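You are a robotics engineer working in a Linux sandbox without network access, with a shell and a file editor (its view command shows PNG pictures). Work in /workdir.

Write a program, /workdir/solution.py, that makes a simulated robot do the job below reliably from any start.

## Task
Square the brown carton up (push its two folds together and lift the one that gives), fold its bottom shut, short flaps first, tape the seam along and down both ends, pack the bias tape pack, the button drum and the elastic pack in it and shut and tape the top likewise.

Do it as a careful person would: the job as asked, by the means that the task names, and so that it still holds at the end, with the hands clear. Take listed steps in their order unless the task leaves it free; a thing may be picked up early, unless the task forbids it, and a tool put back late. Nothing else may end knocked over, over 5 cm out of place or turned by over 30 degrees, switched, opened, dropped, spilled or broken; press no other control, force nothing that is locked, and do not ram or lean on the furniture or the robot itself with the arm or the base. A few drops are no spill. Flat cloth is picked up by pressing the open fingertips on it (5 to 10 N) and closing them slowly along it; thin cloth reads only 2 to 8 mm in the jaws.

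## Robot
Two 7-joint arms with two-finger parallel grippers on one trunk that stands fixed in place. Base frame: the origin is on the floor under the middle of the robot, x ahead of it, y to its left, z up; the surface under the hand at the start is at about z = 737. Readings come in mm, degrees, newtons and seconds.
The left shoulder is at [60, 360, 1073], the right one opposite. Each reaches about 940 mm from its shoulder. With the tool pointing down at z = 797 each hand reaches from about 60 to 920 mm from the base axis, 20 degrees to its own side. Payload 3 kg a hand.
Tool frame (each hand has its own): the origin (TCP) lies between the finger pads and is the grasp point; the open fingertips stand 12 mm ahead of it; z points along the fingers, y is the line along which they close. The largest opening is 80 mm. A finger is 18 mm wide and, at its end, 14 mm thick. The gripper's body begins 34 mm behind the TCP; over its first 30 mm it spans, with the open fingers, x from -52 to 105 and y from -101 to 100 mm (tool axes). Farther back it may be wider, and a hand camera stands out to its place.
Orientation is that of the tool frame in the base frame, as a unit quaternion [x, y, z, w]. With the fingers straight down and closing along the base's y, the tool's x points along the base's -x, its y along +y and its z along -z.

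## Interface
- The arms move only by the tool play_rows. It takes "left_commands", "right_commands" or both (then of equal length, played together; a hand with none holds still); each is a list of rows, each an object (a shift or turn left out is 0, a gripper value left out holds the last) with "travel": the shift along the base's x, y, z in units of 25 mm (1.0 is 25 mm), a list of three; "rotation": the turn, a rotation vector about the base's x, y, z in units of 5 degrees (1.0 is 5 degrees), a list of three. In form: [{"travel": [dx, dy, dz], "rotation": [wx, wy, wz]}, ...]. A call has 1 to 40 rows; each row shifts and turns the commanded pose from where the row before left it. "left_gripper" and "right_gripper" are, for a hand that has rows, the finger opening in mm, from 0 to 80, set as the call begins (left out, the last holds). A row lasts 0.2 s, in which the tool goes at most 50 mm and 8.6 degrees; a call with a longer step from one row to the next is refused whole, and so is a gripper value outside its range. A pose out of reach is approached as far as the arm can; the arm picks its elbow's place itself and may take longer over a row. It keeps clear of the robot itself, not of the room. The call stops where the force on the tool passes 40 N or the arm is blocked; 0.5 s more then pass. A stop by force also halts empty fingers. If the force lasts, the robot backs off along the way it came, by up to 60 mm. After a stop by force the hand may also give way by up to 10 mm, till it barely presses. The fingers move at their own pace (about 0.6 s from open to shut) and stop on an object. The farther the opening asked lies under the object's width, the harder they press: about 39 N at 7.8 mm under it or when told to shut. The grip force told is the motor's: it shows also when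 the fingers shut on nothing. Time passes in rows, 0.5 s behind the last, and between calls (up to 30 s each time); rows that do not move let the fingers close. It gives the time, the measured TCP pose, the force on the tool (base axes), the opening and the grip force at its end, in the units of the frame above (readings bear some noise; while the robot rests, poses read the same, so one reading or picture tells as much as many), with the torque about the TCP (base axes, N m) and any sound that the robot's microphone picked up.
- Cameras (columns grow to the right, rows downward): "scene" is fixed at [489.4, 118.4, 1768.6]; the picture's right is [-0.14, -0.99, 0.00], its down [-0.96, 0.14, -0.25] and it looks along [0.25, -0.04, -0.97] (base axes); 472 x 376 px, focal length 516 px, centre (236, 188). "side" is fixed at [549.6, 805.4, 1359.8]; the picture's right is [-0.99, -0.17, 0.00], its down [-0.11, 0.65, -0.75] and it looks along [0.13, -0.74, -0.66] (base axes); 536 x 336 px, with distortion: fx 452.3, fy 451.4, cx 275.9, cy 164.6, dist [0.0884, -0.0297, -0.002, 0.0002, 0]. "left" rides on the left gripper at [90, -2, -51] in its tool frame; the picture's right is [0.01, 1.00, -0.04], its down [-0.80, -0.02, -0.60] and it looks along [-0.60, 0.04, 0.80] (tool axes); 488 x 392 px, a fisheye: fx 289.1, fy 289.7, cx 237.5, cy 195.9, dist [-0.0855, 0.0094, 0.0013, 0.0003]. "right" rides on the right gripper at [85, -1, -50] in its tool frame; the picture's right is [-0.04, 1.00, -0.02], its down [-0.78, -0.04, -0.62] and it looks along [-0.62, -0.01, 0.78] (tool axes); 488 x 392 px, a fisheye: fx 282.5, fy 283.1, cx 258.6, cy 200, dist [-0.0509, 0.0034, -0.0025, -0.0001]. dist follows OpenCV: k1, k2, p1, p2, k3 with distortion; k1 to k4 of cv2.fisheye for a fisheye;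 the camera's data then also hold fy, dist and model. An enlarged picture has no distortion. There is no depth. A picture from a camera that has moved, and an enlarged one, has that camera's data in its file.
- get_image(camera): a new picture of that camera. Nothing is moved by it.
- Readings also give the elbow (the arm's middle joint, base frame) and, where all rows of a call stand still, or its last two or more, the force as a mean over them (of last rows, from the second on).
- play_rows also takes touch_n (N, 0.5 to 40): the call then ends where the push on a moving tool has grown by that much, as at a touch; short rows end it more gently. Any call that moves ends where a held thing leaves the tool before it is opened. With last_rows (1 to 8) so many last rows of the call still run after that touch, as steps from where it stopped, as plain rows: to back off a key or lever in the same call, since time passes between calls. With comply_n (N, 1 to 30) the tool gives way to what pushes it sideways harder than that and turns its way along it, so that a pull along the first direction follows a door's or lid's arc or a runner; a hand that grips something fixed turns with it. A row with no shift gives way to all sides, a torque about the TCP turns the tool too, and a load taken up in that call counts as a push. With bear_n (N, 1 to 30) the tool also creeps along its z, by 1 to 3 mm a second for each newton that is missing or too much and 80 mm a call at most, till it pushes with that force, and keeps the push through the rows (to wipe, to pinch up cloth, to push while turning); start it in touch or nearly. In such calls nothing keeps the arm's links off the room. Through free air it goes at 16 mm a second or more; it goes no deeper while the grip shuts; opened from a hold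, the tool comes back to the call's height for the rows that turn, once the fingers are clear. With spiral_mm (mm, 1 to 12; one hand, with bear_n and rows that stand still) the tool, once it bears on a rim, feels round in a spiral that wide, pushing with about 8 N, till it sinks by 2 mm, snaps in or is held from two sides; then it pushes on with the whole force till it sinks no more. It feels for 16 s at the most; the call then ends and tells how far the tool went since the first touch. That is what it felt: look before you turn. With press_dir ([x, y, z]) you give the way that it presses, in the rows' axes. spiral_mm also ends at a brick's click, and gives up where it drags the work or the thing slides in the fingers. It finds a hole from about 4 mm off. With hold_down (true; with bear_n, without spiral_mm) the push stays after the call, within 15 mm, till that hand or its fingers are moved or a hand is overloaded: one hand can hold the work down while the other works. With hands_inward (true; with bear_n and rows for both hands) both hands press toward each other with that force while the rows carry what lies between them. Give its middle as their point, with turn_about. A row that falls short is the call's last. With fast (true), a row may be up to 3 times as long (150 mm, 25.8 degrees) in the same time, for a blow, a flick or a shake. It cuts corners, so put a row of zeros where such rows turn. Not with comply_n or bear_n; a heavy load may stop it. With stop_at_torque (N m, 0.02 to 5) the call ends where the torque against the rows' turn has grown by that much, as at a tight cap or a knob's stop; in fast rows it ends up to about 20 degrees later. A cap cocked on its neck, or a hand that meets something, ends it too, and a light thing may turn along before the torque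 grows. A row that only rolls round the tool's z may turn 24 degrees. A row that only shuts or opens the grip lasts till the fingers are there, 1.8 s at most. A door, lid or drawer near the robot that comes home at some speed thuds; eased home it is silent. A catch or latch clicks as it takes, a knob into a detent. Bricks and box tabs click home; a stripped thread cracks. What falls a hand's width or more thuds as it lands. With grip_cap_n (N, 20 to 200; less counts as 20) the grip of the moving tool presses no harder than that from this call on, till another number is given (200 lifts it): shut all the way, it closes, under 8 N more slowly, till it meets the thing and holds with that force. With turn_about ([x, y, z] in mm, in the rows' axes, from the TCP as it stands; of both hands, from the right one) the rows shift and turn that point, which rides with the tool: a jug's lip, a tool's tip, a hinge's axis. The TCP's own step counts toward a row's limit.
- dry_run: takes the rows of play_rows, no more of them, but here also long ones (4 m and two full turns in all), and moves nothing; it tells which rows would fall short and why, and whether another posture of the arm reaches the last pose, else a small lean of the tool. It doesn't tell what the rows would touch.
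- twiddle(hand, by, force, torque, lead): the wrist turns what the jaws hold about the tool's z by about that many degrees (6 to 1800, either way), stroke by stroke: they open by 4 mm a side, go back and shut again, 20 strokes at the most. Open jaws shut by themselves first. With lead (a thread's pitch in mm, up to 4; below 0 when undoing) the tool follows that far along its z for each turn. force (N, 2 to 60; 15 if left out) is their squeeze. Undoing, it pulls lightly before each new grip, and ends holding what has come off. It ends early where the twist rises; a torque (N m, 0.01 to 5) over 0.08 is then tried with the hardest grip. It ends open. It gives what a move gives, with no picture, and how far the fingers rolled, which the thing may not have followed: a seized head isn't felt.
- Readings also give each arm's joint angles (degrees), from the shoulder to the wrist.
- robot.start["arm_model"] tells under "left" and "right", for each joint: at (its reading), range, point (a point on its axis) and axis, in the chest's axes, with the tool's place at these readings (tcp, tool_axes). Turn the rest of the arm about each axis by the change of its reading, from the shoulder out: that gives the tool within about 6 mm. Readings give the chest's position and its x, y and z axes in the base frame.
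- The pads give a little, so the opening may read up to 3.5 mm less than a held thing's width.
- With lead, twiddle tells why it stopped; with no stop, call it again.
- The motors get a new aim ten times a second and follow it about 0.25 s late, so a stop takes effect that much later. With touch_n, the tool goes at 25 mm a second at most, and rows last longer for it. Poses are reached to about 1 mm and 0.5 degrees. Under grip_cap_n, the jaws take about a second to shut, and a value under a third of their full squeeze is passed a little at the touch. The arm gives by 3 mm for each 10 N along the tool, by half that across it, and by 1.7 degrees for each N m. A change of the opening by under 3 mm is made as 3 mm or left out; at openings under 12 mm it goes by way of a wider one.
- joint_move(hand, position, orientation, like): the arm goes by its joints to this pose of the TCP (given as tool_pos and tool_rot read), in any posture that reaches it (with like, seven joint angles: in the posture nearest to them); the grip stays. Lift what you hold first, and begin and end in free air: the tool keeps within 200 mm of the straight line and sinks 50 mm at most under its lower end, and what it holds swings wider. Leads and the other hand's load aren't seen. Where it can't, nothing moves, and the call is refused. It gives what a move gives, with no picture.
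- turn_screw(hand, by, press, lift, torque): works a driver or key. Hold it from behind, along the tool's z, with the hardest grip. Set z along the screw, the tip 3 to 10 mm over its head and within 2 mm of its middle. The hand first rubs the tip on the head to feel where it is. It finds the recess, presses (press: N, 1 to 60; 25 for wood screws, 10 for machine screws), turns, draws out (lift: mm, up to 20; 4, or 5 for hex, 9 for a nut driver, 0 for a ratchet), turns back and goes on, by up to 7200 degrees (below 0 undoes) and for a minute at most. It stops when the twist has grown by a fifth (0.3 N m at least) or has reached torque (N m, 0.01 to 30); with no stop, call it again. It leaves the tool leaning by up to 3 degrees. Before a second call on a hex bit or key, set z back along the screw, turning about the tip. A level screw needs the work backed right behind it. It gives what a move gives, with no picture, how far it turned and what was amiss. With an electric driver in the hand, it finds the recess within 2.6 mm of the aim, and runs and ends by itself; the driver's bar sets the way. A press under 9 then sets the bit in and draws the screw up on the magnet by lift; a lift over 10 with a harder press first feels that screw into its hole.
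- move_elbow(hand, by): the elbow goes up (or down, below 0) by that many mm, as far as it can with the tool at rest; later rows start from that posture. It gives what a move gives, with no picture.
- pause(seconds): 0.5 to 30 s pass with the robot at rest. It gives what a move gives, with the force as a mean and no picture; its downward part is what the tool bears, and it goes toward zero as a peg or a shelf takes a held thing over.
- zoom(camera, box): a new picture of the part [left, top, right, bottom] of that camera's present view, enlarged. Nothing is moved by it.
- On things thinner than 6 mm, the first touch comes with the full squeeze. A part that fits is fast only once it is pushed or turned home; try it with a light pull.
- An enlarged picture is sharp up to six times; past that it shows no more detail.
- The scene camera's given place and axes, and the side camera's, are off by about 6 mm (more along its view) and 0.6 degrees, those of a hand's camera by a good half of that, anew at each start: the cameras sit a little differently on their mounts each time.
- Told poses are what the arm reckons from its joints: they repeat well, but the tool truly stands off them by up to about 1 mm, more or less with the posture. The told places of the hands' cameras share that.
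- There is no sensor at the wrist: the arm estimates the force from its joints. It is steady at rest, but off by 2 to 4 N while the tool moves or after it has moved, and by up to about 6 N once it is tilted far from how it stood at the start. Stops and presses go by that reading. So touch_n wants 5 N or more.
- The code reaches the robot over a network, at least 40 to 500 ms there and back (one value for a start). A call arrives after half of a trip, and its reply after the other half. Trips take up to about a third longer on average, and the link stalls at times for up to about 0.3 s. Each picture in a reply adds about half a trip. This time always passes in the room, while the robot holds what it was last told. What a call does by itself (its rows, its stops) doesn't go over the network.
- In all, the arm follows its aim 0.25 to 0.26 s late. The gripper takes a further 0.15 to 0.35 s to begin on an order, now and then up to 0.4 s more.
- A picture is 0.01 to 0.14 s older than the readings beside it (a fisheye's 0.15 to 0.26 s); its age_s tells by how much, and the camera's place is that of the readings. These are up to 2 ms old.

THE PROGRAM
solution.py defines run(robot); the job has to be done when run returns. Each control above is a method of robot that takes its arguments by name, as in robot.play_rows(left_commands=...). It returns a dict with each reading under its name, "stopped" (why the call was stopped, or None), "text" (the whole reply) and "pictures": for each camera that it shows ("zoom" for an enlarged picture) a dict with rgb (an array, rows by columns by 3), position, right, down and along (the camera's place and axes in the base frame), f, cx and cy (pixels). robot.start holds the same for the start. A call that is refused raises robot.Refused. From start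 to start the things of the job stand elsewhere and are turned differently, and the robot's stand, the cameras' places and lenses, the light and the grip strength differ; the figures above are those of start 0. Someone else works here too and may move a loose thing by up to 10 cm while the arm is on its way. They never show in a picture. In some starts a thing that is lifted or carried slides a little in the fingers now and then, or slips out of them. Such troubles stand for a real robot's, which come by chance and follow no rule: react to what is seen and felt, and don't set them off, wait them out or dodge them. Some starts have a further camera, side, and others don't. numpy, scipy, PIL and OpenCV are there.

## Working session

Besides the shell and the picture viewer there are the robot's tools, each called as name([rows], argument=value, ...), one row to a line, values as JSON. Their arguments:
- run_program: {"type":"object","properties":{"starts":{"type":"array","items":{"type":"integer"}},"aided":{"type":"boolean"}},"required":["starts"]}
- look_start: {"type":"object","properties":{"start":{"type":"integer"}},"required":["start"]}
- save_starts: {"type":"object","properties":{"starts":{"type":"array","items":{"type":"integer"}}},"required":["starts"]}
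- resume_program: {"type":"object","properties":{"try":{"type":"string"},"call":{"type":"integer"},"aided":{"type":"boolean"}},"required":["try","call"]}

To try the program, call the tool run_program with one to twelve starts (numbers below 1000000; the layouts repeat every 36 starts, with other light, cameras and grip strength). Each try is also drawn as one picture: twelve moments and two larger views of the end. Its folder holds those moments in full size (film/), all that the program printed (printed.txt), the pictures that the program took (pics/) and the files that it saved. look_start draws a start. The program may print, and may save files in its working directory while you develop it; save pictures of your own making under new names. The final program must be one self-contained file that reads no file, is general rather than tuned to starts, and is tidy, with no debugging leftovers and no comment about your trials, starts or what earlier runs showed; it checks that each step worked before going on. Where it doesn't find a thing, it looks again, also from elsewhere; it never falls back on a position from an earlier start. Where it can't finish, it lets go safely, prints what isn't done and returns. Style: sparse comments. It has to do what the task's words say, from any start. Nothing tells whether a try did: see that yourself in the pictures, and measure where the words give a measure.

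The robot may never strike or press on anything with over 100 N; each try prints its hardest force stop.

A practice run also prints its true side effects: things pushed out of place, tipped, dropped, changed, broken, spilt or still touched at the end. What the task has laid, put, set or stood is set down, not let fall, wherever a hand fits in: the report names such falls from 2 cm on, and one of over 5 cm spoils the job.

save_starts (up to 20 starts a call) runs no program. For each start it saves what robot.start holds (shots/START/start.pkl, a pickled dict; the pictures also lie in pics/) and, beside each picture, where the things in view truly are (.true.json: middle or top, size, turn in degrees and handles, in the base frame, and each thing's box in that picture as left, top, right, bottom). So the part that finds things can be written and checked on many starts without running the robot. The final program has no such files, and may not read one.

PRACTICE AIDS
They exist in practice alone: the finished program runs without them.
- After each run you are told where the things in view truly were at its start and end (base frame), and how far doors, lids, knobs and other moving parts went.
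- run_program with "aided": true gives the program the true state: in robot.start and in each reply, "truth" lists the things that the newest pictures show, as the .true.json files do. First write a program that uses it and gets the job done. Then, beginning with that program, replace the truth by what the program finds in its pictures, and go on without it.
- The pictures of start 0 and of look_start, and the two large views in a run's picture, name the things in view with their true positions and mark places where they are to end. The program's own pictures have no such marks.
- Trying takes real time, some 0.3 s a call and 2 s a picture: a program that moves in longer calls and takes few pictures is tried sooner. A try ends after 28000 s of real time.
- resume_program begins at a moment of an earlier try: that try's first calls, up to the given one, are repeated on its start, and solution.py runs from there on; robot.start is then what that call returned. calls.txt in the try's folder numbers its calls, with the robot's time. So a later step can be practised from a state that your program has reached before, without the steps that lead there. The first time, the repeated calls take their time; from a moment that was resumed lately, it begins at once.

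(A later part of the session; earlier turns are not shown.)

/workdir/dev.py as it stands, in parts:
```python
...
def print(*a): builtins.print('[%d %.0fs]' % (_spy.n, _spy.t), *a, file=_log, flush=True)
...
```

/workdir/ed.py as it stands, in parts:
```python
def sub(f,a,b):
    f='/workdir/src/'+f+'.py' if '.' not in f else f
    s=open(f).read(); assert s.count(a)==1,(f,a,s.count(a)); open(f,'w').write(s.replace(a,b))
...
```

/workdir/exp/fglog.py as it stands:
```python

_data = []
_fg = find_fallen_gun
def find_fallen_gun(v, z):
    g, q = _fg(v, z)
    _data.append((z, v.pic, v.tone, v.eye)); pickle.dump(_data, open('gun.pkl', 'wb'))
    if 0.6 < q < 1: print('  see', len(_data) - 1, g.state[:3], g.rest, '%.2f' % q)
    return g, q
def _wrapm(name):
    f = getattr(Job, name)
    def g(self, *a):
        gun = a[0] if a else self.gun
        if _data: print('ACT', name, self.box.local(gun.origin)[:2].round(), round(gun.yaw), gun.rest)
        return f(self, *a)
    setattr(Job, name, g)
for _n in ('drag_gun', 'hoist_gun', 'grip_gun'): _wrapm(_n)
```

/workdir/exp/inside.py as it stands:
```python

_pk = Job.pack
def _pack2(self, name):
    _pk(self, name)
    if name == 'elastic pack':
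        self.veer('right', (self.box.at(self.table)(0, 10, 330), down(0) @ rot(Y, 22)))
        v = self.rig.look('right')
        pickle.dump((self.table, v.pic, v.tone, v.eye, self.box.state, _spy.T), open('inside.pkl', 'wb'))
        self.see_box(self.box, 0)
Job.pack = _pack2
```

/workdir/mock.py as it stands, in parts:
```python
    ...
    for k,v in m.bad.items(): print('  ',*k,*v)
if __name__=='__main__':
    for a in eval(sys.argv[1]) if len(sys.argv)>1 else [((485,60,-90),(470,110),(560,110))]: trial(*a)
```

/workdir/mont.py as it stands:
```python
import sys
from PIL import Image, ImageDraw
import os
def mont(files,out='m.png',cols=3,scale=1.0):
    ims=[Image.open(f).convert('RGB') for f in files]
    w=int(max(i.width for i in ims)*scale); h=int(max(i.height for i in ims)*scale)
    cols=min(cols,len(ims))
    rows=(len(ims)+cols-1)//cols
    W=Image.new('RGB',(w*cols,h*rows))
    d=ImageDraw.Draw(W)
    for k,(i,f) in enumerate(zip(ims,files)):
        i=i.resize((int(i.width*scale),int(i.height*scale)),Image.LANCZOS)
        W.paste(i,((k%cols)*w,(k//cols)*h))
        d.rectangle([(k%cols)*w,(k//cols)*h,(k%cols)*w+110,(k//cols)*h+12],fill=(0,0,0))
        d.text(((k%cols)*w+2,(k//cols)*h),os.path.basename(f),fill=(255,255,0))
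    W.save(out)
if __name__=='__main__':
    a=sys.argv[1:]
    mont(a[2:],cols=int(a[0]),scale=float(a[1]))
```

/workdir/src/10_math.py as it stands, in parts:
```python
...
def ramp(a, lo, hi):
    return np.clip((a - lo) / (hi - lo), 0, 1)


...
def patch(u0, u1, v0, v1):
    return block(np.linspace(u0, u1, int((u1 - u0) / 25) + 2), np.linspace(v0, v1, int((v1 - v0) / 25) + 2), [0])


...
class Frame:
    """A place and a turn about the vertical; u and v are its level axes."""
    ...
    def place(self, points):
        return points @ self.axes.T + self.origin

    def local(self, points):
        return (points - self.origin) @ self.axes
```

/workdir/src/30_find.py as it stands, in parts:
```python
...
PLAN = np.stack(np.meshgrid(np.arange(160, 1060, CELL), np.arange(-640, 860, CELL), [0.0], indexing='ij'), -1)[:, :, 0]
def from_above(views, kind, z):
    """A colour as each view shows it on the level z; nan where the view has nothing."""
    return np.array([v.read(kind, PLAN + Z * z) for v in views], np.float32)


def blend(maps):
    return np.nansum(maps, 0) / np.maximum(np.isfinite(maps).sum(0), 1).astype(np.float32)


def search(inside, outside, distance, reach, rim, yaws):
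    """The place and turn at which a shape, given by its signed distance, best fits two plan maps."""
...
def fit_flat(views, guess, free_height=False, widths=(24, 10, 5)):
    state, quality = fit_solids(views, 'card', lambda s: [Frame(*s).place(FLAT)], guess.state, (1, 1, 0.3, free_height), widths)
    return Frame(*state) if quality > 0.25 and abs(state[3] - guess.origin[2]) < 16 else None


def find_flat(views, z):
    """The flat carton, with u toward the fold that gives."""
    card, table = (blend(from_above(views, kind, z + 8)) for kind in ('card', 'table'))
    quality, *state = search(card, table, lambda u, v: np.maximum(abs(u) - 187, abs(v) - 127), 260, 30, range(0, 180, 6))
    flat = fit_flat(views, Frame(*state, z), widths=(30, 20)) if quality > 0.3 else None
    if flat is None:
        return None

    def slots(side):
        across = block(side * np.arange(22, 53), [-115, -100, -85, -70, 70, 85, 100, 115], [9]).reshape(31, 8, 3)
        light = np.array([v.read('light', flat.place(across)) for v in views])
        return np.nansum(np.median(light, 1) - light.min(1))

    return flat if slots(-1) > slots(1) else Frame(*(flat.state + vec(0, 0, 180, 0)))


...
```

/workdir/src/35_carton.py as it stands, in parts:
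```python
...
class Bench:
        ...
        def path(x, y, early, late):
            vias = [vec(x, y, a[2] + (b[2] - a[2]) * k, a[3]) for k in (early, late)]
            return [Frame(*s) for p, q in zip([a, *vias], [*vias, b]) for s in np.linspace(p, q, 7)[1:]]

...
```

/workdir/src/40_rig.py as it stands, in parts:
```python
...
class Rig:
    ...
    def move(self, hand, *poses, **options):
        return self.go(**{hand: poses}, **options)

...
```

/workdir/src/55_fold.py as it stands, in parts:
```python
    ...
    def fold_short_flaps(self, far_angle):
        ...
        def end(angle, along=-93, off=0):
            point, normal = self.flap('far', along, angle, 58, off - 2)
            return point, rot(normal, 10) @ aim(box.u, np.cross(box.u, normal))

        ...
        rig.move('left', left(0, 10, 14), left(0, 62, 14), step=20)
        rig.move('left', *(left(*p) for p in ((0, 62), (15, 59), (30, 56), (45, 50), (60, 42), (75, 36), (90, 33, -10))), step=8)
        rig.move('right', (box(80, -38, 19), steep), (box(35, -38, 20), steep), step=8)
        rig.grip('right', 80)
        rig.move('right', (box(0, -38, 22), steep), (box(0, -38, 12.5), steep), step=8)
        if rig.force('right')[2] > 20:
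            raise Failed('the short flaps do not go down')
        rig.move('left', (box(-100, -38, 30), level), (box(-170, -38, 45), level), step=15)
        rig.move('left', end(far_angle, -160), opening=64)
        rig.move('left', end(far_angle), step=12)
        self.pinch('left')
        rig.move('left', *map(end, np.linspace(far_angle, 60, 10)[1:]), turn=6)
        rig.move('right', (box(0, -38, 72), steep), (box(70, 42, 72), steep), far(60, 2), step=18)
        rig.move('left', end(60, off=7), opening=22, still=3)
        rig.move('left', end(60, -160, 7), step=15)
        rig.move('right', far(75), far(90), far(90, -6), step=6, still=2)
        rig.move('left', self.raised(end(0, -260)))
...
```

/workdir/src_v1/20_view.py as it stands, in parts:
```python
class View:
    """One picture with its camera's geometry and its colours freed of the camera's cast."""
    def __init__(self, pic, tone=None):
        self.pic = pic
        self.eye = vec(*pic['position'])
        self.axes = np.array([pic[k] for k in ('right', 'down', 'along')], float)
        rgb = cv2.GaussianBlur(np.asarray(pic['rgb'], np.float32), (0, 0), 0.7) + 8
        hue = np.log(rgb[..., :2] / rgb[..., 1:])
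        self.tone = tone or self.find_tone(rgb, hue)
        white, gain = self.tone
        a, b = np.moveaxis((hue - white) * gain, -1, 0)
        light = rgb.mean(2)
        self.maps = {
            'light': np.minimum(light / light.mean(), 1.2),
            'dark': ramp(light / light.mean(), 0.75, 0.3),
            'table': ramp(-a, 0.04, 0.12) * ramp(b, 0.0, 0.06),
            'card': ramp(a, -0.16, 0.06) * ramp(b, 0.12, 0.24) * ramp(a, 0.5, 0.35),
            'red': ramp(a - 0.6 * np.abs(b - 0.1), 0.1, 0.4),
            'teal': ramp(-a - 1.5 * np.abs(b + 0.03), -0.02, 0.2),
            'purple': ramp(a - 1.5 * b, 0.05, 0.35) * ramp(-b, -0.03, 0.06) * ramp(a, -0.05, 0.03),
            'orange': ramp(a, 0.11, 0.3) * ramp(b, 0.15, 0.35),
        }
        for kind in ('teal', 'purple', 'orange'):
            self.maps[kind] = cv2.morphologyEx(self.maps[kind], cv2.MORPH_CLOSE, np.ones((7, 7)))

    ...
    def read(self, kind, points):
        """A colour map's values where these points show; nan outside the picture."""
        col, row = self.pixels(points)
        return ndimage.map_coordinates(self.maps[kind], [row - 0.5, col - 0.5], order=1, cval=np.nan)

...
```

```bash
cd /workdir && cat src/65_pack* src/90_run*; cat build.py dv.sh sl.sh; cat ed.py
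```

```text
    def see_goods(self, name, views, near, within, least=0.25):
        """Look for one of the goods on the table near a place; notes it and gives its fit if that is good enough."""
        region = (np.linalg.norm((PLAN - near)[..., :2], axis=2) < within) & (self.bench.inset(PLAN) > 25)
        spot = spot_goods(views[-1], name, self.table, region)
        quality, *found = (0,) if spot is None else fit_goods(views, name, spot, name in self.tumbled)
        if quality <= least:
            return 0
        self.goods[name] = found
        return quality

    def find_goods(self, name):
        """Find one of the goods and those still to be packed after it; gives the picture that shows it."""
        rig, box = self.rig, self.box.at(self.table)
        for pose in ((vec(430, -250, self.table + 350), down(25)), (box(0, 10, 330), down(0) @ rot(Y, 22)),
                     (vec(560, -180, self.table + 330), down(60)), (vec(400, -60, self.table + 380), down(-30) @ rot(Y, 15))):
            self.veer('right', pose)
            view = rig.look('right')
            if (name in self.goods and self.see_goods(name, [view], self.goods[name][0].origin, 140, 0.33)
                    or self.see_goods(name, [view], rig.arms['right'].shoulder, 890)):
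                for other in list(GOODS)[list(GOODS).index(name) + 1:]:
                    self.see_goods(other, [view], self.goods[name][0].origin, 230)
                return view
            self.tumbled.add(name)
        raise Failed(f'the {name} is not in sight')

    def goods_grasp(self, name):
        """The best pose that the right arm can take on one of the goods, its opening and its lean."""
        foot, shape = self.goods[name]
        length, width, height = np.ptp(shape, axis=0)
        others = np.vstack([f.place(patch(*np.sort(s, 0)[[0, -1], :2].T.ravel()) * (1 if len(s) == 8 else 0.85))
                            for n, (f, s) in self.goods.items() if n != name] + [-1000 * X])
        opening, away = min(width + 20, 80), unit((foot.origin - self.tape_at.origin) * Y)
        yaws = [(a + b, b) for a in (0, 180) for b in (0, -12, 12, -24, 24)] if length > width + 5 else [(a, 0) for a in range(0, 360, 15)]
        choices = []
        for (yaw, twist), lean, cant in itertools.product(yaws, (PACK_LEAN, 20, 33), (0, -8, 8, -16, 16)):
            at = Frame(*foot.origin[:2], foot.yaw + yaw, foot.origin[2])
            point = foot(cos(yaw - twist) * min(length - width, 25) * 0.72 * (twist == 0 and length > 55), 0, height + 1 - lean / 8)
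            turn = rot(at.u, cant) @ aim(at.u * sin(lean) - Z * cos(lean), at.u)
            near = abs((others - point) @ at.axes)
            tight = np.clip(np.minimum(20 - near[:, 0], opening / 2 + 20 - near[:, 1]), 0, 15).max() + self.intrusion((point, turn))
            low = abs(at.v @ away) * max(8 - cant * np.sign(at.v @ away), 0)
            if foot.origin[2] < self.table + 5:
                low = 3 * self.clash((point, turn))
            low += sum(60 * (norm(rotvec(turn @ other.T)) < 7) for other in self.blocked)
            cost = 8 * tight + 3 * low + abs(cant) + 2 * abs(twist) + 8 * (lean - PACK_LEAN) - 6 * at.u[0]
            choices.append((cost, (point, turn), min(opening + abs(twist) / 2, 80), lean))
        for _, pose, opening, lean in sorted(choices, key=lambda c: c[0]):
            postures = (self.rig.arms['right'].posture(shifted(pose, Z * up)) for up in (0, 60))
            if all(margin > 9 and abs(joints[6] + 45) < 122 for joints, margin in postures):
                return pose, opening, lean
        raise Failed(f'the {name} is out of reach')

    def pick(self, name, far_view):
        """Grip one of the goods and lift it; gives the hand's lean and where the hand is on it."""
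        rig = self.rig
        for _ in range(4):
            before = self.goods[name][0].origin
            pose, opening, _ = self.goods_grasp(name)
            self.veer('right', self.raised(pose, 240), opening=opening)
            best = 0
            for aside, up in ((0, 105), (90, 170), (-90, 170)):
                if best < 0.5:
                    self.veer('right', shifted(pose, pose[1][:, 1] * aside + Z * up))
                    views = [far_view] * (name in self.tumbled) + [rig.look('right')]
                    best = self.see_goods(name, views, before, 200, max(best, 0.3)) or best
            if not best:
                raise Failed(f'the {name} is no longer there')
            fine, opening, lean = self.goods_grasp(name)
            if norm(self.goods[name][0].origin - before) < 20:
                break
        self.veer('right', shifted(fine, Z * 90), opening=opening)
        rig.move('right', shifted(fine, Z * 32), step=20, still=1)
        if rig.move('right', fine, step=4, touch_n=9) and rig.pose('right')[0][2] > fine[0][2] + 4:
            self.blocked.append(fine[1])
            raise Failed(f'the hand met something above the {name}')
        (foot, shape), at = self.goods[name], rig.pose('right')[0]
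        if abs(rig.grip('right', 0, grip_cap_n=20) + 1.5 - np.ptp(shape[:, 1])) > 8:
            rig.grip('right', opening)
            raise Failed(f'the fingers missed the {name}')
        self.taken_at = rig.pose('right')
        self.lift_hands(200 + np.ptp(shape[:, 2]), ['right'])
        return lean, norm((at - foot.origin)[:2]), at[2] - foot.origin[2]

    def set_down(self, pose, above, early=17):
        """Lower what the right hand holds from this far above a pose until it stands, at most so early, and let go."""
        rig = self.rig
        self.veer('right', self.raised(pose, rig.aims['right'][0][2] - self.table), step=35)
        rig.move('right', shifted(pose, Z * above), step=25, still=1)
        for push in (8, 10):
            if rig.width('right') < 15:
                raise Slipped('the hand is empty')
            if rig.pose('right')[0][2] > pose[0][2] + 14:
                rig.move('right', shifted(pose, -Z * 3), step=5, touch_n=push)
        if rig.pose('right')[0][2] > pose[0][2] + early:
            raise Failed('the hand met something on its way down')
        rig.grip('right', rig.width('right') + 14)
        self.taken_at = None
        self.lift_hands(230, ['right'])

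    def put_back(self):
        self.lift_hands(250, ['right'])
        if self.taken_at and self.rig.width('right') > 15:
            self.set_down(self.taken_at, 40)
        self.taken_at = None

    def pack(self, name):
        self.blocked = []
        for _ in range(8):
            try:
                if self.stow(name):
                    del self.goods[name]
                    return self.see_box(self.box, 0)
            except Failed as trouble:
                print(f'Packing the {name} stopped:', trouble)
                if isinstance(trouble, Slipped) or 'missed' in str(trouble):
                    self.tumbled.add(name)
                self.put_back()
                self.see_box(self.box, 0)
        raise Failed(f'the {name} could not be packed')

    def stow(self, name):
        """Put one of the goods into the carton, or first nearer if it is far; tells whether it is in."""
        view, box = self.find_goods(name), self.box.at(self.table)
        if (abs(box.local(self.goods[name][0].origin)[:2]) < (105, 70)).all():
            return True
        lean, ahead, height = self.pick(name, view)
        if lean > PACK_LEAN:
            foot, (pos, turn) = self.goods[name][0], self.taken_at
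            spot = self.bench.spot(np.vstack([disc(0, 0, radius, [0]) for radius in (40, 100)]), Frame(520, -220, 0, self.table),
                                   range(380, 641, 20), np.arange(-420, box.origin[1] - 240, 20), [0], 70)
            self.set_down((pos + spot.origin - foot.origin, turn), 40)
            return False
        v, floor = PLACES[name]
        self.set_down((box(0, max(v + ahead, -6), floor + height), aim(box.v * sin(lean) - Z * cos(lean), box.v)),
                      185 - floor, 95 - floor - height)
        return True

    def let_go(self):
        """Lay down what the hands hold and take them clear."""
        rig = self.rig
        chores = [self.give_up_gun] if self.hold else []
        chores += [self.put_back] if self.taken_at else []
        for chore in (*chores, *(lambda h=h: rig.grip(h, max(rig.width(h), 40)) for h in HANDS), lambda: self.lift_hands(340)):
            try:
                chore()
            except (Failed, rig.robot.Refused) as trouble:
                print('While letting go:', trouble)
def run(robot):
    job = Job(robot)
    steps = job.steps()
    for i, (_, step) in enumerate(steps):
        try:
            step()
        except (Failed, robot.Refused) as trouble:
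            print(f'Stopped: {trouble}. Not done: ' + '; '.join(name for name, _ in steps[i:]))
            job.let_go()
            return
    print('The carton is packed and taped.')
#!/usr/bin/env python3
"""build.py final | build.py dev [last] [run_dir step] [extra.py]"""
import sys,glob,py_compile,os,time
src='\n\n\n'.join(open(f).read().strip('\n') for f in sorted(glob.glob('/workdir/src/*.py')))+'\n'
src=src.replace('\n\n\n    def ','\n\n    def ')
a=sys.argv[1:]
if a[0]=='dev':
    ex=[x for x in a if x.endswith('.py')]; a=[x for x in a if x not in ex]
    last=int(a[1]) if len(a)>1 else 99; res=''
    if len(a)>2:
        f=glob.glob(f'/workdir/runs/{a[2]}*/state_{a[3]}_*.txt')[0]; res=open(f).read(); print('resume',f)
    src+=f"\nLAST={last}\nSPLIT={os.environ.get('SPLIT','').split()!r}\nLETGO={os.environ.get('LETGO',0)}\nRESUME={res!r}\nTRACE={os.environ.get('TRACE','fit_flat fit_tube fit_box find_gun fit_goods fit_gun_in_hand see_tape').split()!r}\n"+open('/workdir/dev.py').read()+''.join(open(x).read() for x in ex)
open('/workdir/solution.py','w').write(src); py_compile.compile('/workdir/solution.py',doraise=True); print(time.ctime())
TRACE=none ./build.py dev 99 exp/fglog.py exp/ends.py exp/boxerr.py exp/inside.py
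X='done [0-9] \|done 1[0-4]\|BOX [12]\|END\|>> .*held thing\|tape_far_end.*row 1$\|REFUSED' W=${W:-130} ./lg.sh $1 | sed -E 's/; the comm.*//; s/stopped in row/row/; s/## runs.//'
def sub(f,a,b):
    f='/workdir/src/'+f+'.py' if '.' not in f else f
    s=open(f).read(); assert s.count(a)==1,(f,a,s.count(a)); open(f,'w').write(s.replace(a,b))
def fn(f,name,new):
    """replace a whole def (method or function)"""
    import re
    f='/workdir/src/'+f+'.py'; s=open(f).read()
    m=re.search(r'^( *)def '+name+r'\(.*\n(?:(?:\1 +.*)?\n)*',s+'\n',re.M); assert m,name
    old=m.group(0); tail=old[len(old.rstrip('\n')):]
    open(f,'w').write(((s+'\n')[:m.start()]+(new.strip('\n')+tail if new else '')+(s+'\n')[m.end():]).rstrip('\n')+'\n')
```

```bash
cd /workdir && ls runs/089_start66/pics | head -40; cat vt/gq.py | head -30; cat runs/089_start66/printed.txt | cut -c1-200 | head -30; cat pic.sh; ls vt; ls shots | wc -l
```

```text
000_left.json
000_left.png
000_right.json
000_right.png
000_scene.json
000_scene.png
000_side.json
000_side.png
003_left.json
003_left.png
004_right.json
004_right.png
005_scene.json
005_scene.png
008_left.json
008_left.png
009_right.json
009_right.png
010_scene.json
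010_scene.png
013_scene.json
013_scene.png
014_left.json
014_left.png
015_right.json
015_right.png
import sys, glob, json, re
import numpy as np
from PIL import Image
src=''.join(open(f).read()+'\n' for f in sorted(glob.glob('/workdir/src/[123]*.py')))
exec(src)
def load(f):
    d=json.load(open(f[:-4]+'.json')); d['rgb']=np.asarray(Image.open(f).convert('RGB')); return d
Q=[]
_fs=fit_solids
def fit_solids(*a):
    r=_fs(*a); Q.append(r[1]); return r
for run in sys.argv[1:]:
    pics=[f for f in sorted(glob.glob(run+'/pics/*.png')) if '/000_' not in f]
    tone=View(load(run+'/pics/000_right.png')).tone
    n=0; last=''; out=[]
    done=[int(m) for m in re.findall(r'\[(\d+) \d+s\] done (?:9|10) ',open(run+'/log.txt').read())]
    for l in open(run+'/moves.txt'):
        if 'get_image' in l:
            n+=1
            if l.split()[1] in ('pick','find_goods'):
                name=list(GOODS)[sum(int(l.split()[0])>d for d in done)]
                m=re.findall(name.split()[-2]+r' ([-0-9,]+) y(-?\d+) t(\d+)',last.split('#')[2])
                if not m: continue
                c=vec(*map(float,m[-1][0].split(','))); yaw=float(m[-1][1])
                z=float(re.search(r'done 0 .*\(.*,([0-9.]+)\)',open(run+'/log.txt').read()).group(1))
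                v=View(load(pics[n-1]),tone); spot=spot_goods(v,name,z,c,200); Q.clear()
                f=None if spot is None else fit_goods([v],name,spot,False)
                if isinstance(f,tuple) and len(f)==3: f=f[1:]
                out.append('%s%s %s'%(l.split()[1][0].upper(),name[1],'none' if not f else '%.2f/%.0f/%.0f'%(Q[-1],norm((f[0].origin-c)[:2]),0 if 'drum' in name else abs(wrap(f[0].yaw-yaw,180)))))
        elif '#' in l: last=l
#!/bin/bash
# pic.sh run call... -> files of the pictures taken by these calls
r=$1; shift
for c in "$@"; do n=$(awk -v c=$c '$1<=c && /get_image/ {k++} END {print k}' runs/$r*/moves.txt); ls runs/$r*/pics/*.png | grep -v /000_ | sed -n ${n}p; done
bench.py
carry.py
col.py
col2.py
data.py
fg.py
flat.py
g2.py
gq.py
gun.py
items.py
lay.py
oc.py
pads.npy
pads.py
pads2.py
plan.py
sh2.py
sh3.py
shifts.py
show.py
36
```

```bash
cd /workdir && cat > vt/f66.py <<'E'
import sys, glob, json, re
import numpy as np
from PIL import Image
src=''.join(open(f).read()+'\n' for f in sorted(glob.glob('/workdir/src/[123]*.py')))
exec(src)
def load(f):
    d=json.load(open(f[:-4]+'.json')); d['rgb']=np.asarray(Image.open(f).convert('RGB')); return d
run=sys.argv[1]
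rows=[]
for n in sys.argv[2:]:
    f=glob.glob(f'{run}/pics/{n}*.png')[0]
    v=View(load(f)); print(f,v.tone)
    im=[v.pic['rgb']]+[np.repeat((v.maps[k]*255).astype(np.uint8)[...,None],3,2) for k in ('card','table')]
    rows.append(np.hstack([cv2.resize(i,(440,350)) for i in im]))
Image.fromarray(np.vstack(rows)).save('m.png')
E
python3 vt/f66.py runs/089_start66 003 004 005; head -12 runs/089_start66/log.txt | cut -c1-250
```

```text
runs/089_start66/pics/003_left.png (array([ 0.05728433, -0.02876765], dtype=float32), np.float64(0.8332679518001812))
runs/089_start66/pics/004_right.png (array([ 0.03798524, -0.0488238 ], dtype=float32), np.float64(0.8057387453160421))
runs/089_start66/pics/005_scene.png (array([ 0.0262493 , -0.02005728], dtype=float32), np.float64(0.9523042160949428))
[11 16s] >> watch stopped in row 13 (right hand): the force on the tool passed its limit at 57 N 
[11 16s] FAILED 0 find the carton and the tape gun Failed('stopped in row 13 (right hand): the force on the tool passed its limit at 57 N (the readings are from after the stop); the commanded pose is now the measured one') W2 B[0 -0 0 0] T[? ? 0 0] f
```

View /workdir/m.png

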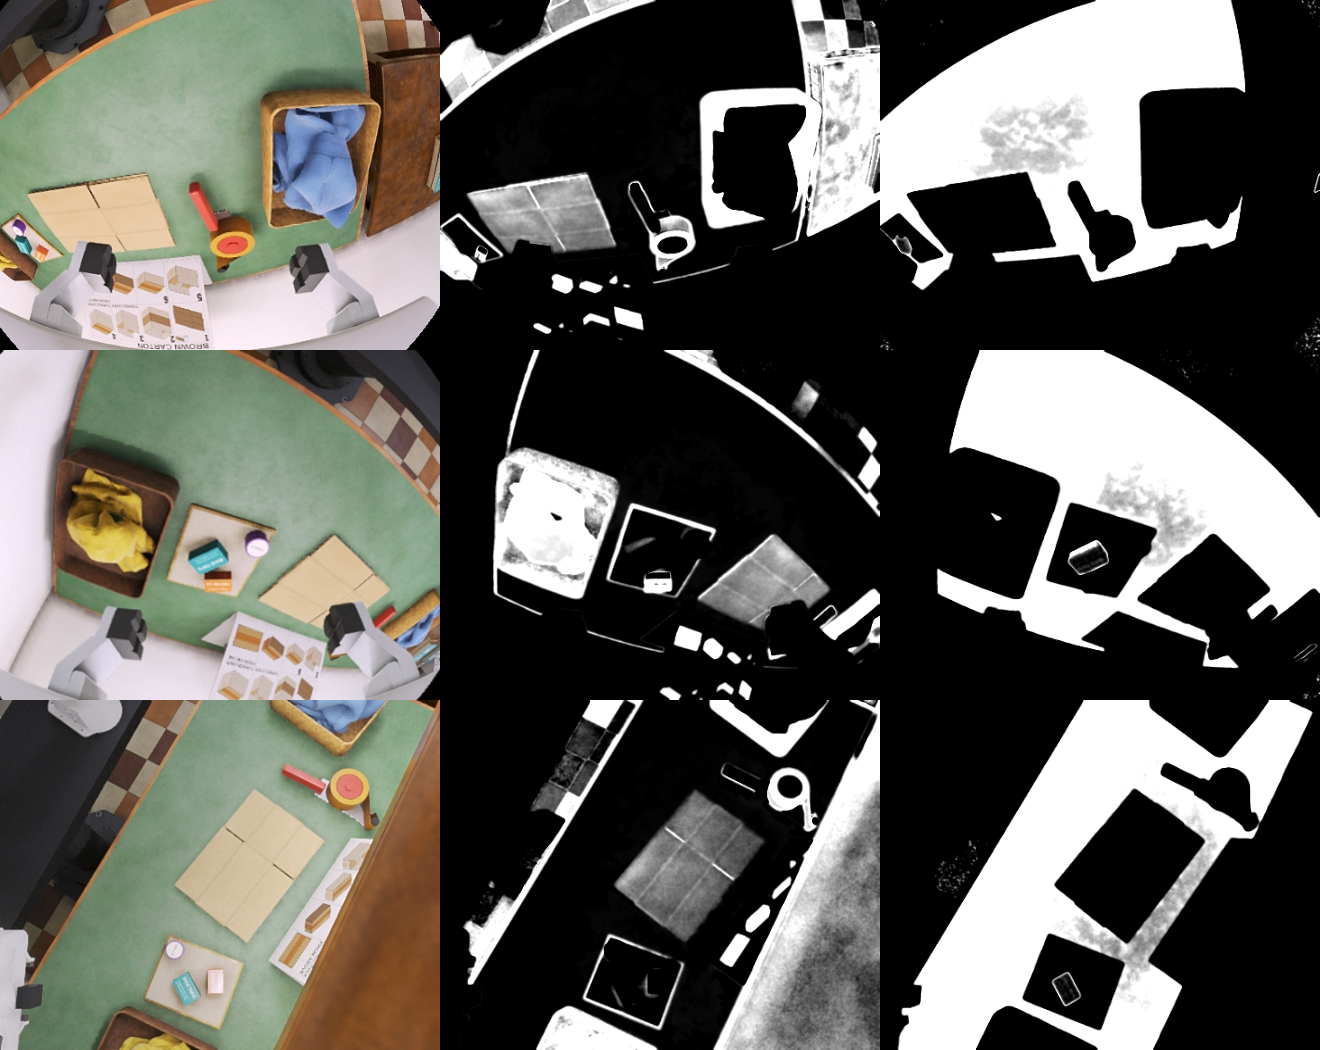

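```bash
cd /workdir; ls shots/0 shots/0/pics; cat shots/0/pics/000_scene.true.json | head -c 900; echo; cat vt/data.py; ls runs | sed 's/.*start//' | sort -n | uniq | tr '\n' ' '; df -h /workdir | tail -1
```

```text
shots/0:
pics
start.pkl

shots/0/pics:
000_left.json
000_left.png
000_left.true.json
000_right.json
000_right.png
000_right.true.json
000_scene.json
000_scene.png
000_scene.true.json
000_side.json
000_side.png
000_side.true.json
{"time_s": 0.0, "things": [{"name": "brown carton", "centre": [676.0, 270.0, 739.0], "size": [220.0, 101.0, 4.0], "yaw": -92.0, "tilt": 0, "foot_top_z": [737.0, 741.0]}, {"name": "bias tape pack", "centre": [707.0, -217.0, 765.0], "size": [75.0, 48.0, 32.0], "yaw": -46.0, "tilt": 0, "foot_top_z": [749.0, 781.0], "box": [361, 163, 405, 208]}, {"name": "brown carton inside", "top": [631.0, 272.0, 816.0], "size": [208.0, 138.0], "yaw": -92.0}, {"name": "button drum", "centre": [677.0, -121.0, 766.0], "size": [48.0, 48.0, 34.0], "yaw": -99.0, "tilt": 0, "foot_top_z": [749.0, 783.0], "box": [327, 193, 353, 219]}, {"name": "elastic pack", "centre": [766.0, -140.0, 764.0], "size": [64.0, 43.0, 30.0], "yaw": 176.0, "tilt": 0, "foot_top_z": [749.0, 779.0], "box": [327, 146, 354, 181]}, {"name": "brown carton left bottom flap", "centre": [592.0, 309.0, 745.0], "handles": [[562.0, 286.0, 746.0]], "
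import sys,json,glob,pickle,numpy as np,cv2
sys.path.insert(0,'/workdir')
from rect import load,proj,rect,hcat,vcat
def truth(s):
    T={}
    for f in glob.glob(f'shots/{s%36}/pics/*.true.json'):
        for t in json.load(open(f))['things']: T[t['name']]=t
    i=T['brown carton inside']; z=i['top'][2]-79
    a=np.radians(i['yaw']); ux=np.array([np.cos(a),np.sin(a),0]); uy=np.array([-ux[1],ux[0],0])
    T['flat']=(np.array([*i['top'][:2],z])+44.5*uy+75*ux,ux,uy,i['yaw']); T['z']=z
    return T
def start(s): return pickle.load(open(f'shots/{s}/start.pkl','rb'))
0 36 37 38 39 40 41 42 43 44 45 46 47 48 49 50 51 52 53 54 55 56 57 58 59 60 61 62 63 64 65 66 67 68 69 70 71 72 73 74 109 /dev/vda        252G  3.5G   78G   5% /
```

save_starts(starts=[75,76,77,78,79,80,81,82,83,84,85,86,87,88,89,90,91,92,93,94])

```text
shots/75: start.pkl, pics/000_scene.true.json, pics/000_right.true.json, pics/000_left.true.json, pics/000_side.true.json
shots/76: start.pkl, pics/000_scene.true.json, pics/000_right.true.json, pics/000_left.true.json, pics/000_side.true.json
shots/77: start.pkl, pics/000_scene.true.json, pics/000_right.true.json, pics/000_left.true.json, pics/000_side.true.json
shots/78: start.pkl, pics/000_scene.true.json, pics/000_right.true.json, pics/000_left.true.json, pics/000_side.true.json
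shots/79: start.pkl, pics/000_scene.true.json, pics/000_right.true.json, pics/000_left.true.json, pics/000_side.true.json
shots/80: start.pkl, pics/000_scene.true.json, pics/000_right.true.json, pics/000_left.true.json, pics/000_side.true.json
shots/81: start.pkl, pics/000_scene.true.json, pics/000_right.true.json, pics/000_left.true.json, pics/000_side.true.json
shots/82: start.pkl, pics/000_scene.true.json, pics/000_right.true.json, pics/000_left.true.json, pics/000_side.true.json
shots/83: start.pkl, pics/000_scene.true.json, pics/000_right.true.json, pics/000_left.true.json, pics/000_side.true.json
shots/84: start.pkl, pics/000_scene.true.json, pics/000_right.true.json, pics/000_left.true.json, pics/000_side.true.json
shots/85: start.pkl, pics/000_scene.true.json, pics/000_right.true.json, pics/000_left.true.json, pics/000_side.true.json
shots/86: start.pkl, pics/000_scene.true.json, pics/000_right.true.json, pics/000_left.true.json, pics/000_side.true.json
start 87: the simulator could not run this start; take another
shots/88: start.pkl, pics/000_scene.true.json, pics/000_right.true.json, pics/000_left.true.json, pics/000_side.true.json
shots/89: start.pkl, pics/000_scene.true.json, pics/000_right.true.json, pics/000_left.true.json, pics/000_side.true.json
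shots/90: start.pkl, pics/000_scene.true.json, pics/000_right.true.json, pics/000_left.true.json, pics/000_side.true.json
shots/91: start.pkl, pics/000_scene.true.json, pics/000_right.true.json, pics/000_left.true.json, pics/000_side.true.json
shots/92: start.pkl, pics/000_scene.true.json, pics/000_right.true.json, pics/000_left.true.json, pics/000_side.true.json
shots/93: start.pkl, pics/000_scene.true.json, pics/000_right.true.json, pics/000_left.true.json, pics/000_side.true.json
shots/94: start.pkl, pics/000_scene.true.json, pics/000_right.true.json, pics/000_left.true.json, pics/000_side.true.json
```

save_starts(starts=[95,96,97,98,99,100,101,102,103,104,105,106,107,108,110,111,112,113,114,115])

```text
shots/95: start.pkl, pics/000_scene.true.json, pics/000_right.true.json, pics/000_left.true.json, pics/000_side.true.json
shots/96: start.pkl, pics/000_scene.true.json, pics/000_right.true.json, pics/000_left.true.json, pics/000_side.true.json
shots/97: start.pkl, pics/000_scene.true.json, pics/000_right.true.json, pics/000_left.true.json, pics/000_side.true.json
shots/98: start.pkl, pics/000_scene.true.json, pics/000_right.true.json, pics/000_left.true.json, pics/000_side.true.json
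shots/99: start.pkl, pics/000_scene.true.json, pics/000_right.true.json, pics/000_left.true.json, pics/000_side.true.json
shots/100: start.pkl, pics/000_scene.true.json, pics/000_right.true.json, pics/000_left.true.json, pics/000_side.true.json
shots/101: start.pkl, pics/000_scene.true.json, pics/000_right.true.json, pics/000_left.true.json, pics/000_side.true.json
shots/102: start.pkl, pics/000_scene.true.json, pics/000_right.true.json, pics/000_left.true.json, pics/000_side.true.json
shots/103: start.pkl, pics/000_scene.true.json, pics/000_right.true.json, pics/000_left.true.json, pics/000_side.true.json
shots/104: start.pkl, pics/000_scene.true.json, pics/000_right.true.json, pics/000_left.true.json, pics/000_side.true.json
shots/105: start.pkl, pics/000_scene.true.json, pics/000_right.true.json, pics/000_left.true.json, pics/000_side.true.json
shots/106: start.pkl, pics/000_scene.true.json, pics/000_right.true.json, pics/000_left.true.json, pics/000_side.true.json
shots/107: start.pkl, pics/000_scene.true.json, pics/000_right.true.json, pics/000_left.true.json, pics/000_side.true.json
shots/108: start.pkl, pics/000_scene.true.json, pics/000_right.true.json, pics/000_left.true.json, pics/000_side.true.json
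shots/110: start.pkl, pics/000_scene.true.json, pics/000_right.true.json, pics/000_left.true.json, pics/000_side.true.json
shots/111: start.pkl, pics/000_scene.true.json, pics/000_right.true.json, pics/000_left.true.json, pics/000_side.true.json
shots/112: start.pkl, pics/000_scene.true.json, pics/000_right.true.json, pics/000_left.true.json, pics/000_side.true.json
shots/113: start.pkl, pics/000_scene.true.json, pics/000_right.true.json, pics/000_left.true.json, pics/000_side.true.json
shots/114: start.pkl, pics/000_scene.true.json, pics/000_right.true.json, pics/000_left.true.json, pics/000_side.true.json
shots/115: start.pkl, pics/000_scene.true.json, pics/000_right.true.json, pics/000_left.true.json, pics/000_side.true.json
```

```bash
cd /workdir && cat > vt/cs.py <<'E'
import sys, glob, json, re, os
import numpy as np
from PIL import Image
src=''.join(open(f).read()+'\n' for f in sorted(glob.glob('/workdir/src/[123]*.py')))
exec(src)
def load(f):
    d=json.load(open(f[:-4]+'.json')); d['rgb']=np.asarray(Image.open(f).convert('RGB')); return d
def dirs():
    D={}
    for d in sorted(glob.glob('runs/*_start*'))+glob.glob('shots/*'):
        if os.path.exists(d+'/pics/000_scene.png'): D[int(re.search(r'(\d+)$',d).group(1))]=d
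    return dict(sorted(D.items()))
def truth(s):
    T={}
    d=f'shots/{s}' if os.path.exists(f'shots/{s}') else f'shots/{s%36}'
    for f in glob.glob(d+'/pics/*.true.json'):
        for t in json.load(open(f))['things']: T[t['name']]=t
    i=T['brown carton inside']; z=i['top'][2]-79
    f=Frame(*i['top'][:2],i['yaw'],z)
    T['flat']=Frame(*f(75,44.5,0)[:2],i['yaw'],z); T['z']=z
    return T
def ab(v):
    rgb = cv2.GaussianBlur(np.asarray(v.pic['rgb'], np.float32), (0, 0), 0.7) + 8
    hue = np.log(rgb[..., :2] / rgb[..., 1:])
    v.maps['a'],v.maps['b']=np.moveaxis((hue - v.tone[0]) * v.tone[1], -1, 0); v.maps['L']=rgb.max(2)-8
if __name__=='__main__':
    R=[]
    for s,d in dirs().items():
        try: T=truth(s)
        except KeyError: continue
        for cam in ('scene','left','right'):
            v=View(load(f'{d}/pics/000_{cam}.png')); ab(v)
            p=T['flat'].place(patch(-150,150,-100,100)+Z*10)
            a=v.read('a',p); ok=np.isfinite(a)&(v.read('b',p)>0.05)&(v.read('L',p)>100)
            if ok.mean()<0.35: continue
            R.append((s,cam,*[float(np.median(v.read(k,p)[ok])) for k in ('a','b','L','card')],v.tone[1]))
    R.sort(key=lambda r:r[5])
    print(len(R))
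    for r in R[:25]: print('%d %s a%.2f b%.2f L%.0f card%.2f gain%.2f'%r)
    A=np.array([r[2:] for r in R]); print(np.percentile(A,[0,2,10,50,90,98,100],axis=0).round(2))
E
python3 vt/cs.py
```

```text
344
103 right a0.07 b0.15 L254 card0.24 gain1.22
103 left a0.03 b0.19 L255 card0.54 gain0.97
66 right a0.06 b0.19 L216 card0.56 gain0.83
83 left a0.07 b0.19 L200 card0.59 gain0.75
41 right a0.07 b0.19 L219 card0.61 gain0.84
66 scene a0.07 b0.19 L212 card0.62 gain1.03
51 left a0.07 b0.20 L202 card0.65 gain1.01
112 left a0.07 b0.21 L222 card0.70 gain0.75
61 left a0.08 b0.21 L184 card0.72 gain0.83
47 left a0.08 b0.21 L230 card0.72 gain0.90
44 right a0.06 b0.21 L189 card0.74 gain0.99
36 right a0.08 b0.21 L185 card0.74 gain0.90
31 right a0.07 b0.21 L181 card0.74 gain0.79
31 scene a0.08 b0.21 L213 card0.76 gain0.86
85 left a0.10 b0.21 L171 card0.77 gain0.81
64 left a0.13 b0.21 L196 card0.78 gain0.75
91 right a0.09 b0.21 L192 card0.78 gain0.90
79 left a0.07 b0.21 L209 card0.78 gain0.95
24 left a0.10 b0.21 L191 card0.78 gain0.76
6 left a0.11 b0.22 L220 card0.79 gain1.18
48 right a0.07 b0.22 L190 card0.79 gain0.83
101 left a0.06 b0.22 L233 card0.79 gain0.76
66 left a0.07 b0.22 L229 card0.80 gain0.84
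83 right a0.07 b0.22 L157 card0.81 gain0.84
73 scene a0.06 b0.22 L200 card0.82 gain0.78
[[3.0000e-02 1.5000e-01 1.2749e+02 2.4000e-01 7.5000e-01]
 [6.0000e-02 2.0000e-01 1.5165e+02 6.9000e-01 7.5000e-01]
 [8.0000e-02 2.3000e-01 1.6157e+02 9.0000e-01 7.5000e-01]
 [1.2000e-01 3.0000e-01 1.8534e+02 1.0000e+00 8.8000e-01]
 [1.7000e-01 4.1000e-01 2.1289e+02 1.0000e+00 1.2000e+00]
 [1.9000e-01 4.7000e-01 2.3364e+02 1.0000e+00 1.3000e+00]
 [2.4000e-01 5.4000e-01 2.5459e+02 1.0000e+00 1.3000e+00]]
```

```bash
cd /workdir && cat > vt/cs2.py <<'E'
from cs import *
R=[];B=[]
for s,d in dirs().items():
    try: T=truth(s)
    except KeyError: continue
    b=[t for n,t in T.items() if 'board' in n]
    for cam in ('scene','right','left'):
        v=View(load(f'{d}/pics/000_{cam}.png')); ab(v)
        if b:
            f=Frame(*b[0]['centre'][:2],b[0]['yaw'],T['z']+12); p=f.place(patch(-80,80,-70,70))
            ok=np.isfinite(v.read('a',p))&(v.read('L',p)>100)
            if ok.mean()>0.8: R.append([float(np.median(v.read(k,p)[ok])) for k in 'abL'])
        p=T['flat'].place(patch(-150,150,-100,100)+Z*10)
        ok=np.isfinite(v.read('a',p))&(v.read('b',p)>0.05)&(v.read('L',p)>100)
        m=v.maps['table']>0.9
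        if ok.mean()>0.35: B.append([np.median(v.read('light',p)[ok]),np.median(v.read('L',p)[ok])/np.median(v.maps['L'][m]),*np.percentile(v.maps['a'][m],[50,95]),np.median(v.maps['b'][m])])
for A in (R,B): print(len(A)); print(np.percentile(A,[0,2,10,50,90,98,100],axis=0).round(2).T)
E
PYTHONPATH=$PYTHONPATH:vt python3 vt/cs2.py; python3 mont.py 3 0.8 shots/103/pics/000_{left,right,scene}.png shots/83/pics/000_{left,right,scene}.png
```

```text
271
[[0.0000e+00 1.0000e-02 2.0000e-02 5.0000e-02 7.0000e-02 9.0000e-02
  1.1000e-01]
 [0.0000e+00 3.0000e-02 6.0000e-02 1.2000e-01 1.8000e-01 2.1000e-01
  2.6000e-01]
 [1.3355e+02 1.4075e+02 1.5163e+02 1.7485e+02 1.9839e+02 2.1521e+02
  2.4676e+02]]
343
[[ 0.98  1.08  1.13  1.2   1.2   1.2   1.2 ]
 [ 0.99  1.14  1.23  1.49  1.82  2.05  2.23]
 [-0.27 -0.24 -0.23 -0.2  -0.16 -0.15 -0.13]
 [-0.21 -0.19 -0.18 -0.15 -0.12 -0.12 -0.11]
 [ 0.09  0.12  0.14  0.19  0.23  0.26  0.29]]
```

View /workdir/m.png

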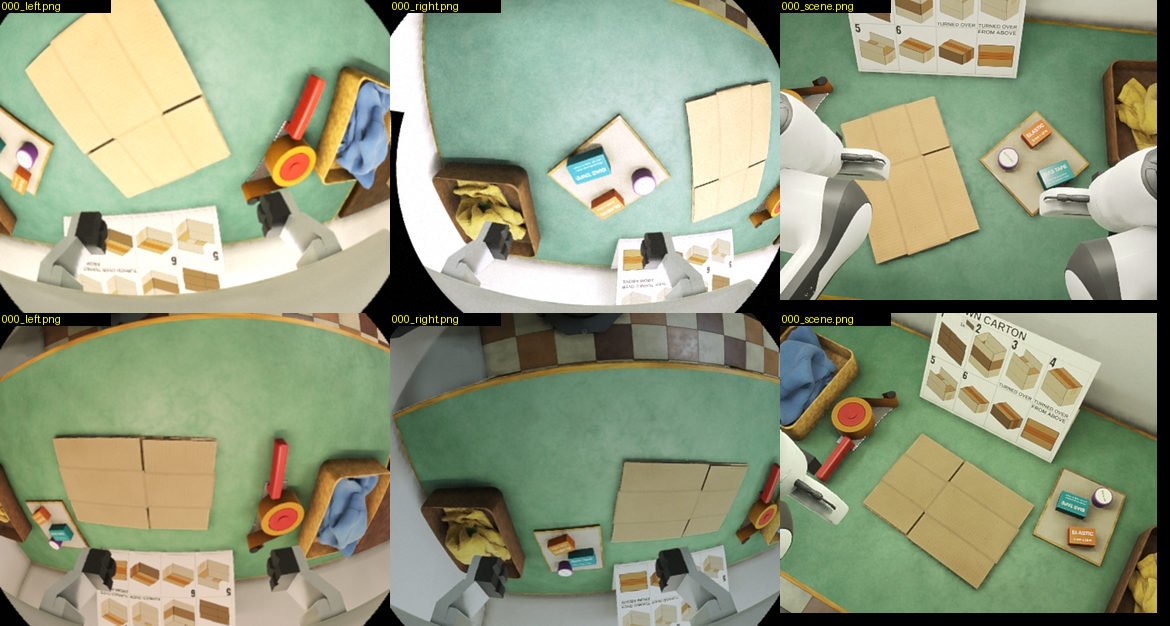

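```bash
cd /workdir && cat > vt/ff.py <<'E'
from cs import *
import cs
np.set_printoptions(suppress=True,linewidth=200)
shape=lambda u, v: np.maximum(abs(u) - 187, abs(v) - 127)
R=[]
for s,d in dirs().items():
    fs=[glob.glob(f'{d}/pics/{n}.png') for n in ('003_left','004_right','005_scene')]
    if not all(fs): 
        if s<75: continue
        fs=[[f'{d}/pics/000_{c}.png'] for c in ('left','right','scene')]
    T=truth(s); z=737
    V=[View(load(f[0])) for f in fs]
    for v in V:
        ab(v); a,b=v.maps['a'],v.maps['b']
        v.maps['c2']=ramp(a, -0.16, 0.04) * ramp(b, 0.07, 0.17) * ramp(a, 0.5, 0.35)
        v.maps['c3']=v.maps['c2']*ramp(v.maps['light'],0.7,1.05)
        l=v.maps['light']
        v.maps['c4']=v.maps['c3']*ramp(b,0.75,0.55)
    row=[s]
    table=blend(from_above(V,'table',z+8))
    far=(abs(T['flat'].local(PLAN))[...,:2]>(200,140)).any(-1)
    for k in ('card','c2','c3','c4'):
        c=blend(from_above(V,k,z+8))
        q=search(c*~far,table,shape,260,30,[round(T['flat'].yaw/6)*6])[0]
        f=search(c*far,table,shape,260,30,range(0,180,12))[0]
        row+=[q,f]
    R.append(row)
R=np.array(R); print(len(R))
for k in range(4):
    q,f=R[:,1+2*k],R[:,2+2*k]; o=np.argsort(q-f)[:5]
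    print(k,'true',np.percentile(q,[0,5,50]).round(2),'false',np.percentile(f,[50,95,100]).round(2),[(int(R[i,0]),round(q[i],2),round(f[i],2)) for i in o])
E
PYTHONPATH=$PYTHONPATH:vt python3 vt/ff.py | sed 's/np.float64//g'
```

```text
72
0 true [0.34 0.62 0.77] false [0.36 0.5  0.65] [(66, (0.34), (0.44)), (103, (0.37), (0.35)), (101, (0.64), (0.45)), (83, (0.68), (0.49)), (85, (0.63), (0.41))]
1 true [0.59 0.64 0.79] false [0.38 0.52 0.68] [(66, (0.61), (0.47)), (101, (0.72), (0.54)), (85, (0.7), (0.52)), (53, (0.89), (0.68)), (71, (0.72), (0.5))]
2 true [0.59 0.62 0.77] false [0.14 0.2  0.25] [(66, (0.6), (0.13)), (103, (0.59), (0.11)), (59, (0.61), (0.12)), (60, (0.63), (0.12)), (57, (0.64), (0.14))]
3 true [0.59 0.62 0.77] false [0.13 0.2  0.25] [(66, (0.6), (0.13)), (59, (0.61), (0.12)), (103, (0.59), (0.09)), (60, (0.63), (0.12)), (57, (0.64), (0.14))]
```

```bash
cd /workdir && cat > e1.py <<'E'
from ed import *
sub('20_view',"ramp(a, -0.16, 0.06) * ramp(b, 0.12, 0.24)","ramp(a, -0.16, 0.04) * ramp(b, 0.07, 0.17)")
sub('30_find',"""    card, table = (blend(from_above(views, kind, z + 8)) for kind in ('card', 'table'))
    quality, *state = search(card, table, lambda u, v: np.maximum(abs(u) - 187, abs(v) - 127), 260, 30, range(0, 180, 6))
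    flat = fit_flat(views, Frame(*state, z), widths=(30, 20)) if quality > 0.3 else None""",
"""    card, bright, table = (from_above(views, kind, z + 8) for kind in ('card', 'light', 'table'))
    quality, *state = search(blend(card * ramp(bright, 0.7, 1.05)), blend(table),
                             lambda u, v: np.maximum(abs(u) - 187, abs(v) - 127), 260, 30, range(0, 180, 6))
    flat = fit_flat(views, Frame(*state, z), widths=(30, 20)) if quality > 0.33 else None""")
sub('55_fold',"rig.move('left', end(far_angle, -160), opening=64)","rig.move('left', end(far_angle, -140), opening=64)")
E
PYTHONPATH=$PYTHONPATH:. python3 e1.py; cat mv.sh lf.sh; grep -n '>>' runs/089_start71/log.txt | cut -c1-120;  grep -n '>>' runs/089_start74/log.txt | cut -c1-120; grep -c . runs/089_start7[014]/moves.txt; grep lay_gun runs/089_start7[14]/moves.txt | cut -c1-40
```

```text
#!/bin/bash
# mv.sh run from to [fields]
awk -v a=$2 -v b=$3 '$1>=a && $1<=b' runs/$1*/moves.txt | grep -v get_image | cut -d'#' -f${4:-1} | sed -E 's/-0([] ,])/0\1/g; s/ [BT]\[([01?] ?){4}\]//g; s/ B\[(90 ?|\? ?){4}\]//g' | cut -c1-${W:-200}
f () 
{ 
    W=400 ./mv.sh $1 $2 $3 $4 | sed -E 's/ R [-0-9,]+ F[-0-9,]+ w[0-9]+//; s/W8[0-9] //; s/ T\[[^]]*\]//; s/ t90//; s/ [-0-9]+,[-0-9]+,[-0-9]+,[-0-9]+,[-0-9]+,[-0-9]+,[-0-9]+ #/ #/' | cut -c1-190
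}
f "$@"
9:[134 271s] >> tape_far_end left hand out of reach, approached as far as the arm can: row 1
26:[342 709s] >> tape_far_end left hand out of reach, approached as far as the arm can: row 1
27:[343 716s] >> roll stopped in row 31 (left hand): the force on the tool passed its limit at 40 N 
29:[350 739s] >> lay_gun stopped in row 31 (left hand): the force on the tool passed its limit at 40 N 
9:[144 327s] >> tape_far_end left hand out of reach, approached as far as the arm can: row 1
11:[169 395s] >> lay_gun stopped in row 31 (left hand): the force on the tool passed its limit at 75 N 
16:[214 500s] >> roll left hand out of reach, approached as far as the arm can: row 7 (row 7: joint 4 at its end (1 is a
21:[258 604s] >> roll left hand out of reach, approached as far as the arm can: row 7 (row 7: joint 4 at its end (1 is a
runs/089_start70/moves.txt:424
runs/089_start71/moves.txt:375
runs/089_start74/moves.txt:237
runs/089_start71/moves.txt:350 lay_gun L
runs/089_start71/moves.txt:351 lay_gun L
runs/089_start71/moves.txt:356 lay_gun L
runs/089_start71/moves.txt:357 lay_gun L
runs/089_start71/moves.txt:358 lay_gun L
runs/089_start74/moves.txt:169 lay_gun L
runs/089_start74/moves.txt:170 lay_gun L
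runs/089_start74/moves.txt:175 lay_gun L
runs/089_start74/moves.txt:176 lay_gun L
runs/089_start74/moves.txt:177 lay_gun L
runs/089_start74/moves.txt:219 lay_gun L
runs/089_start74/moves.txt:220 lay_gun L
runs/089_start74/moves.txt:221 lay_gun L
```

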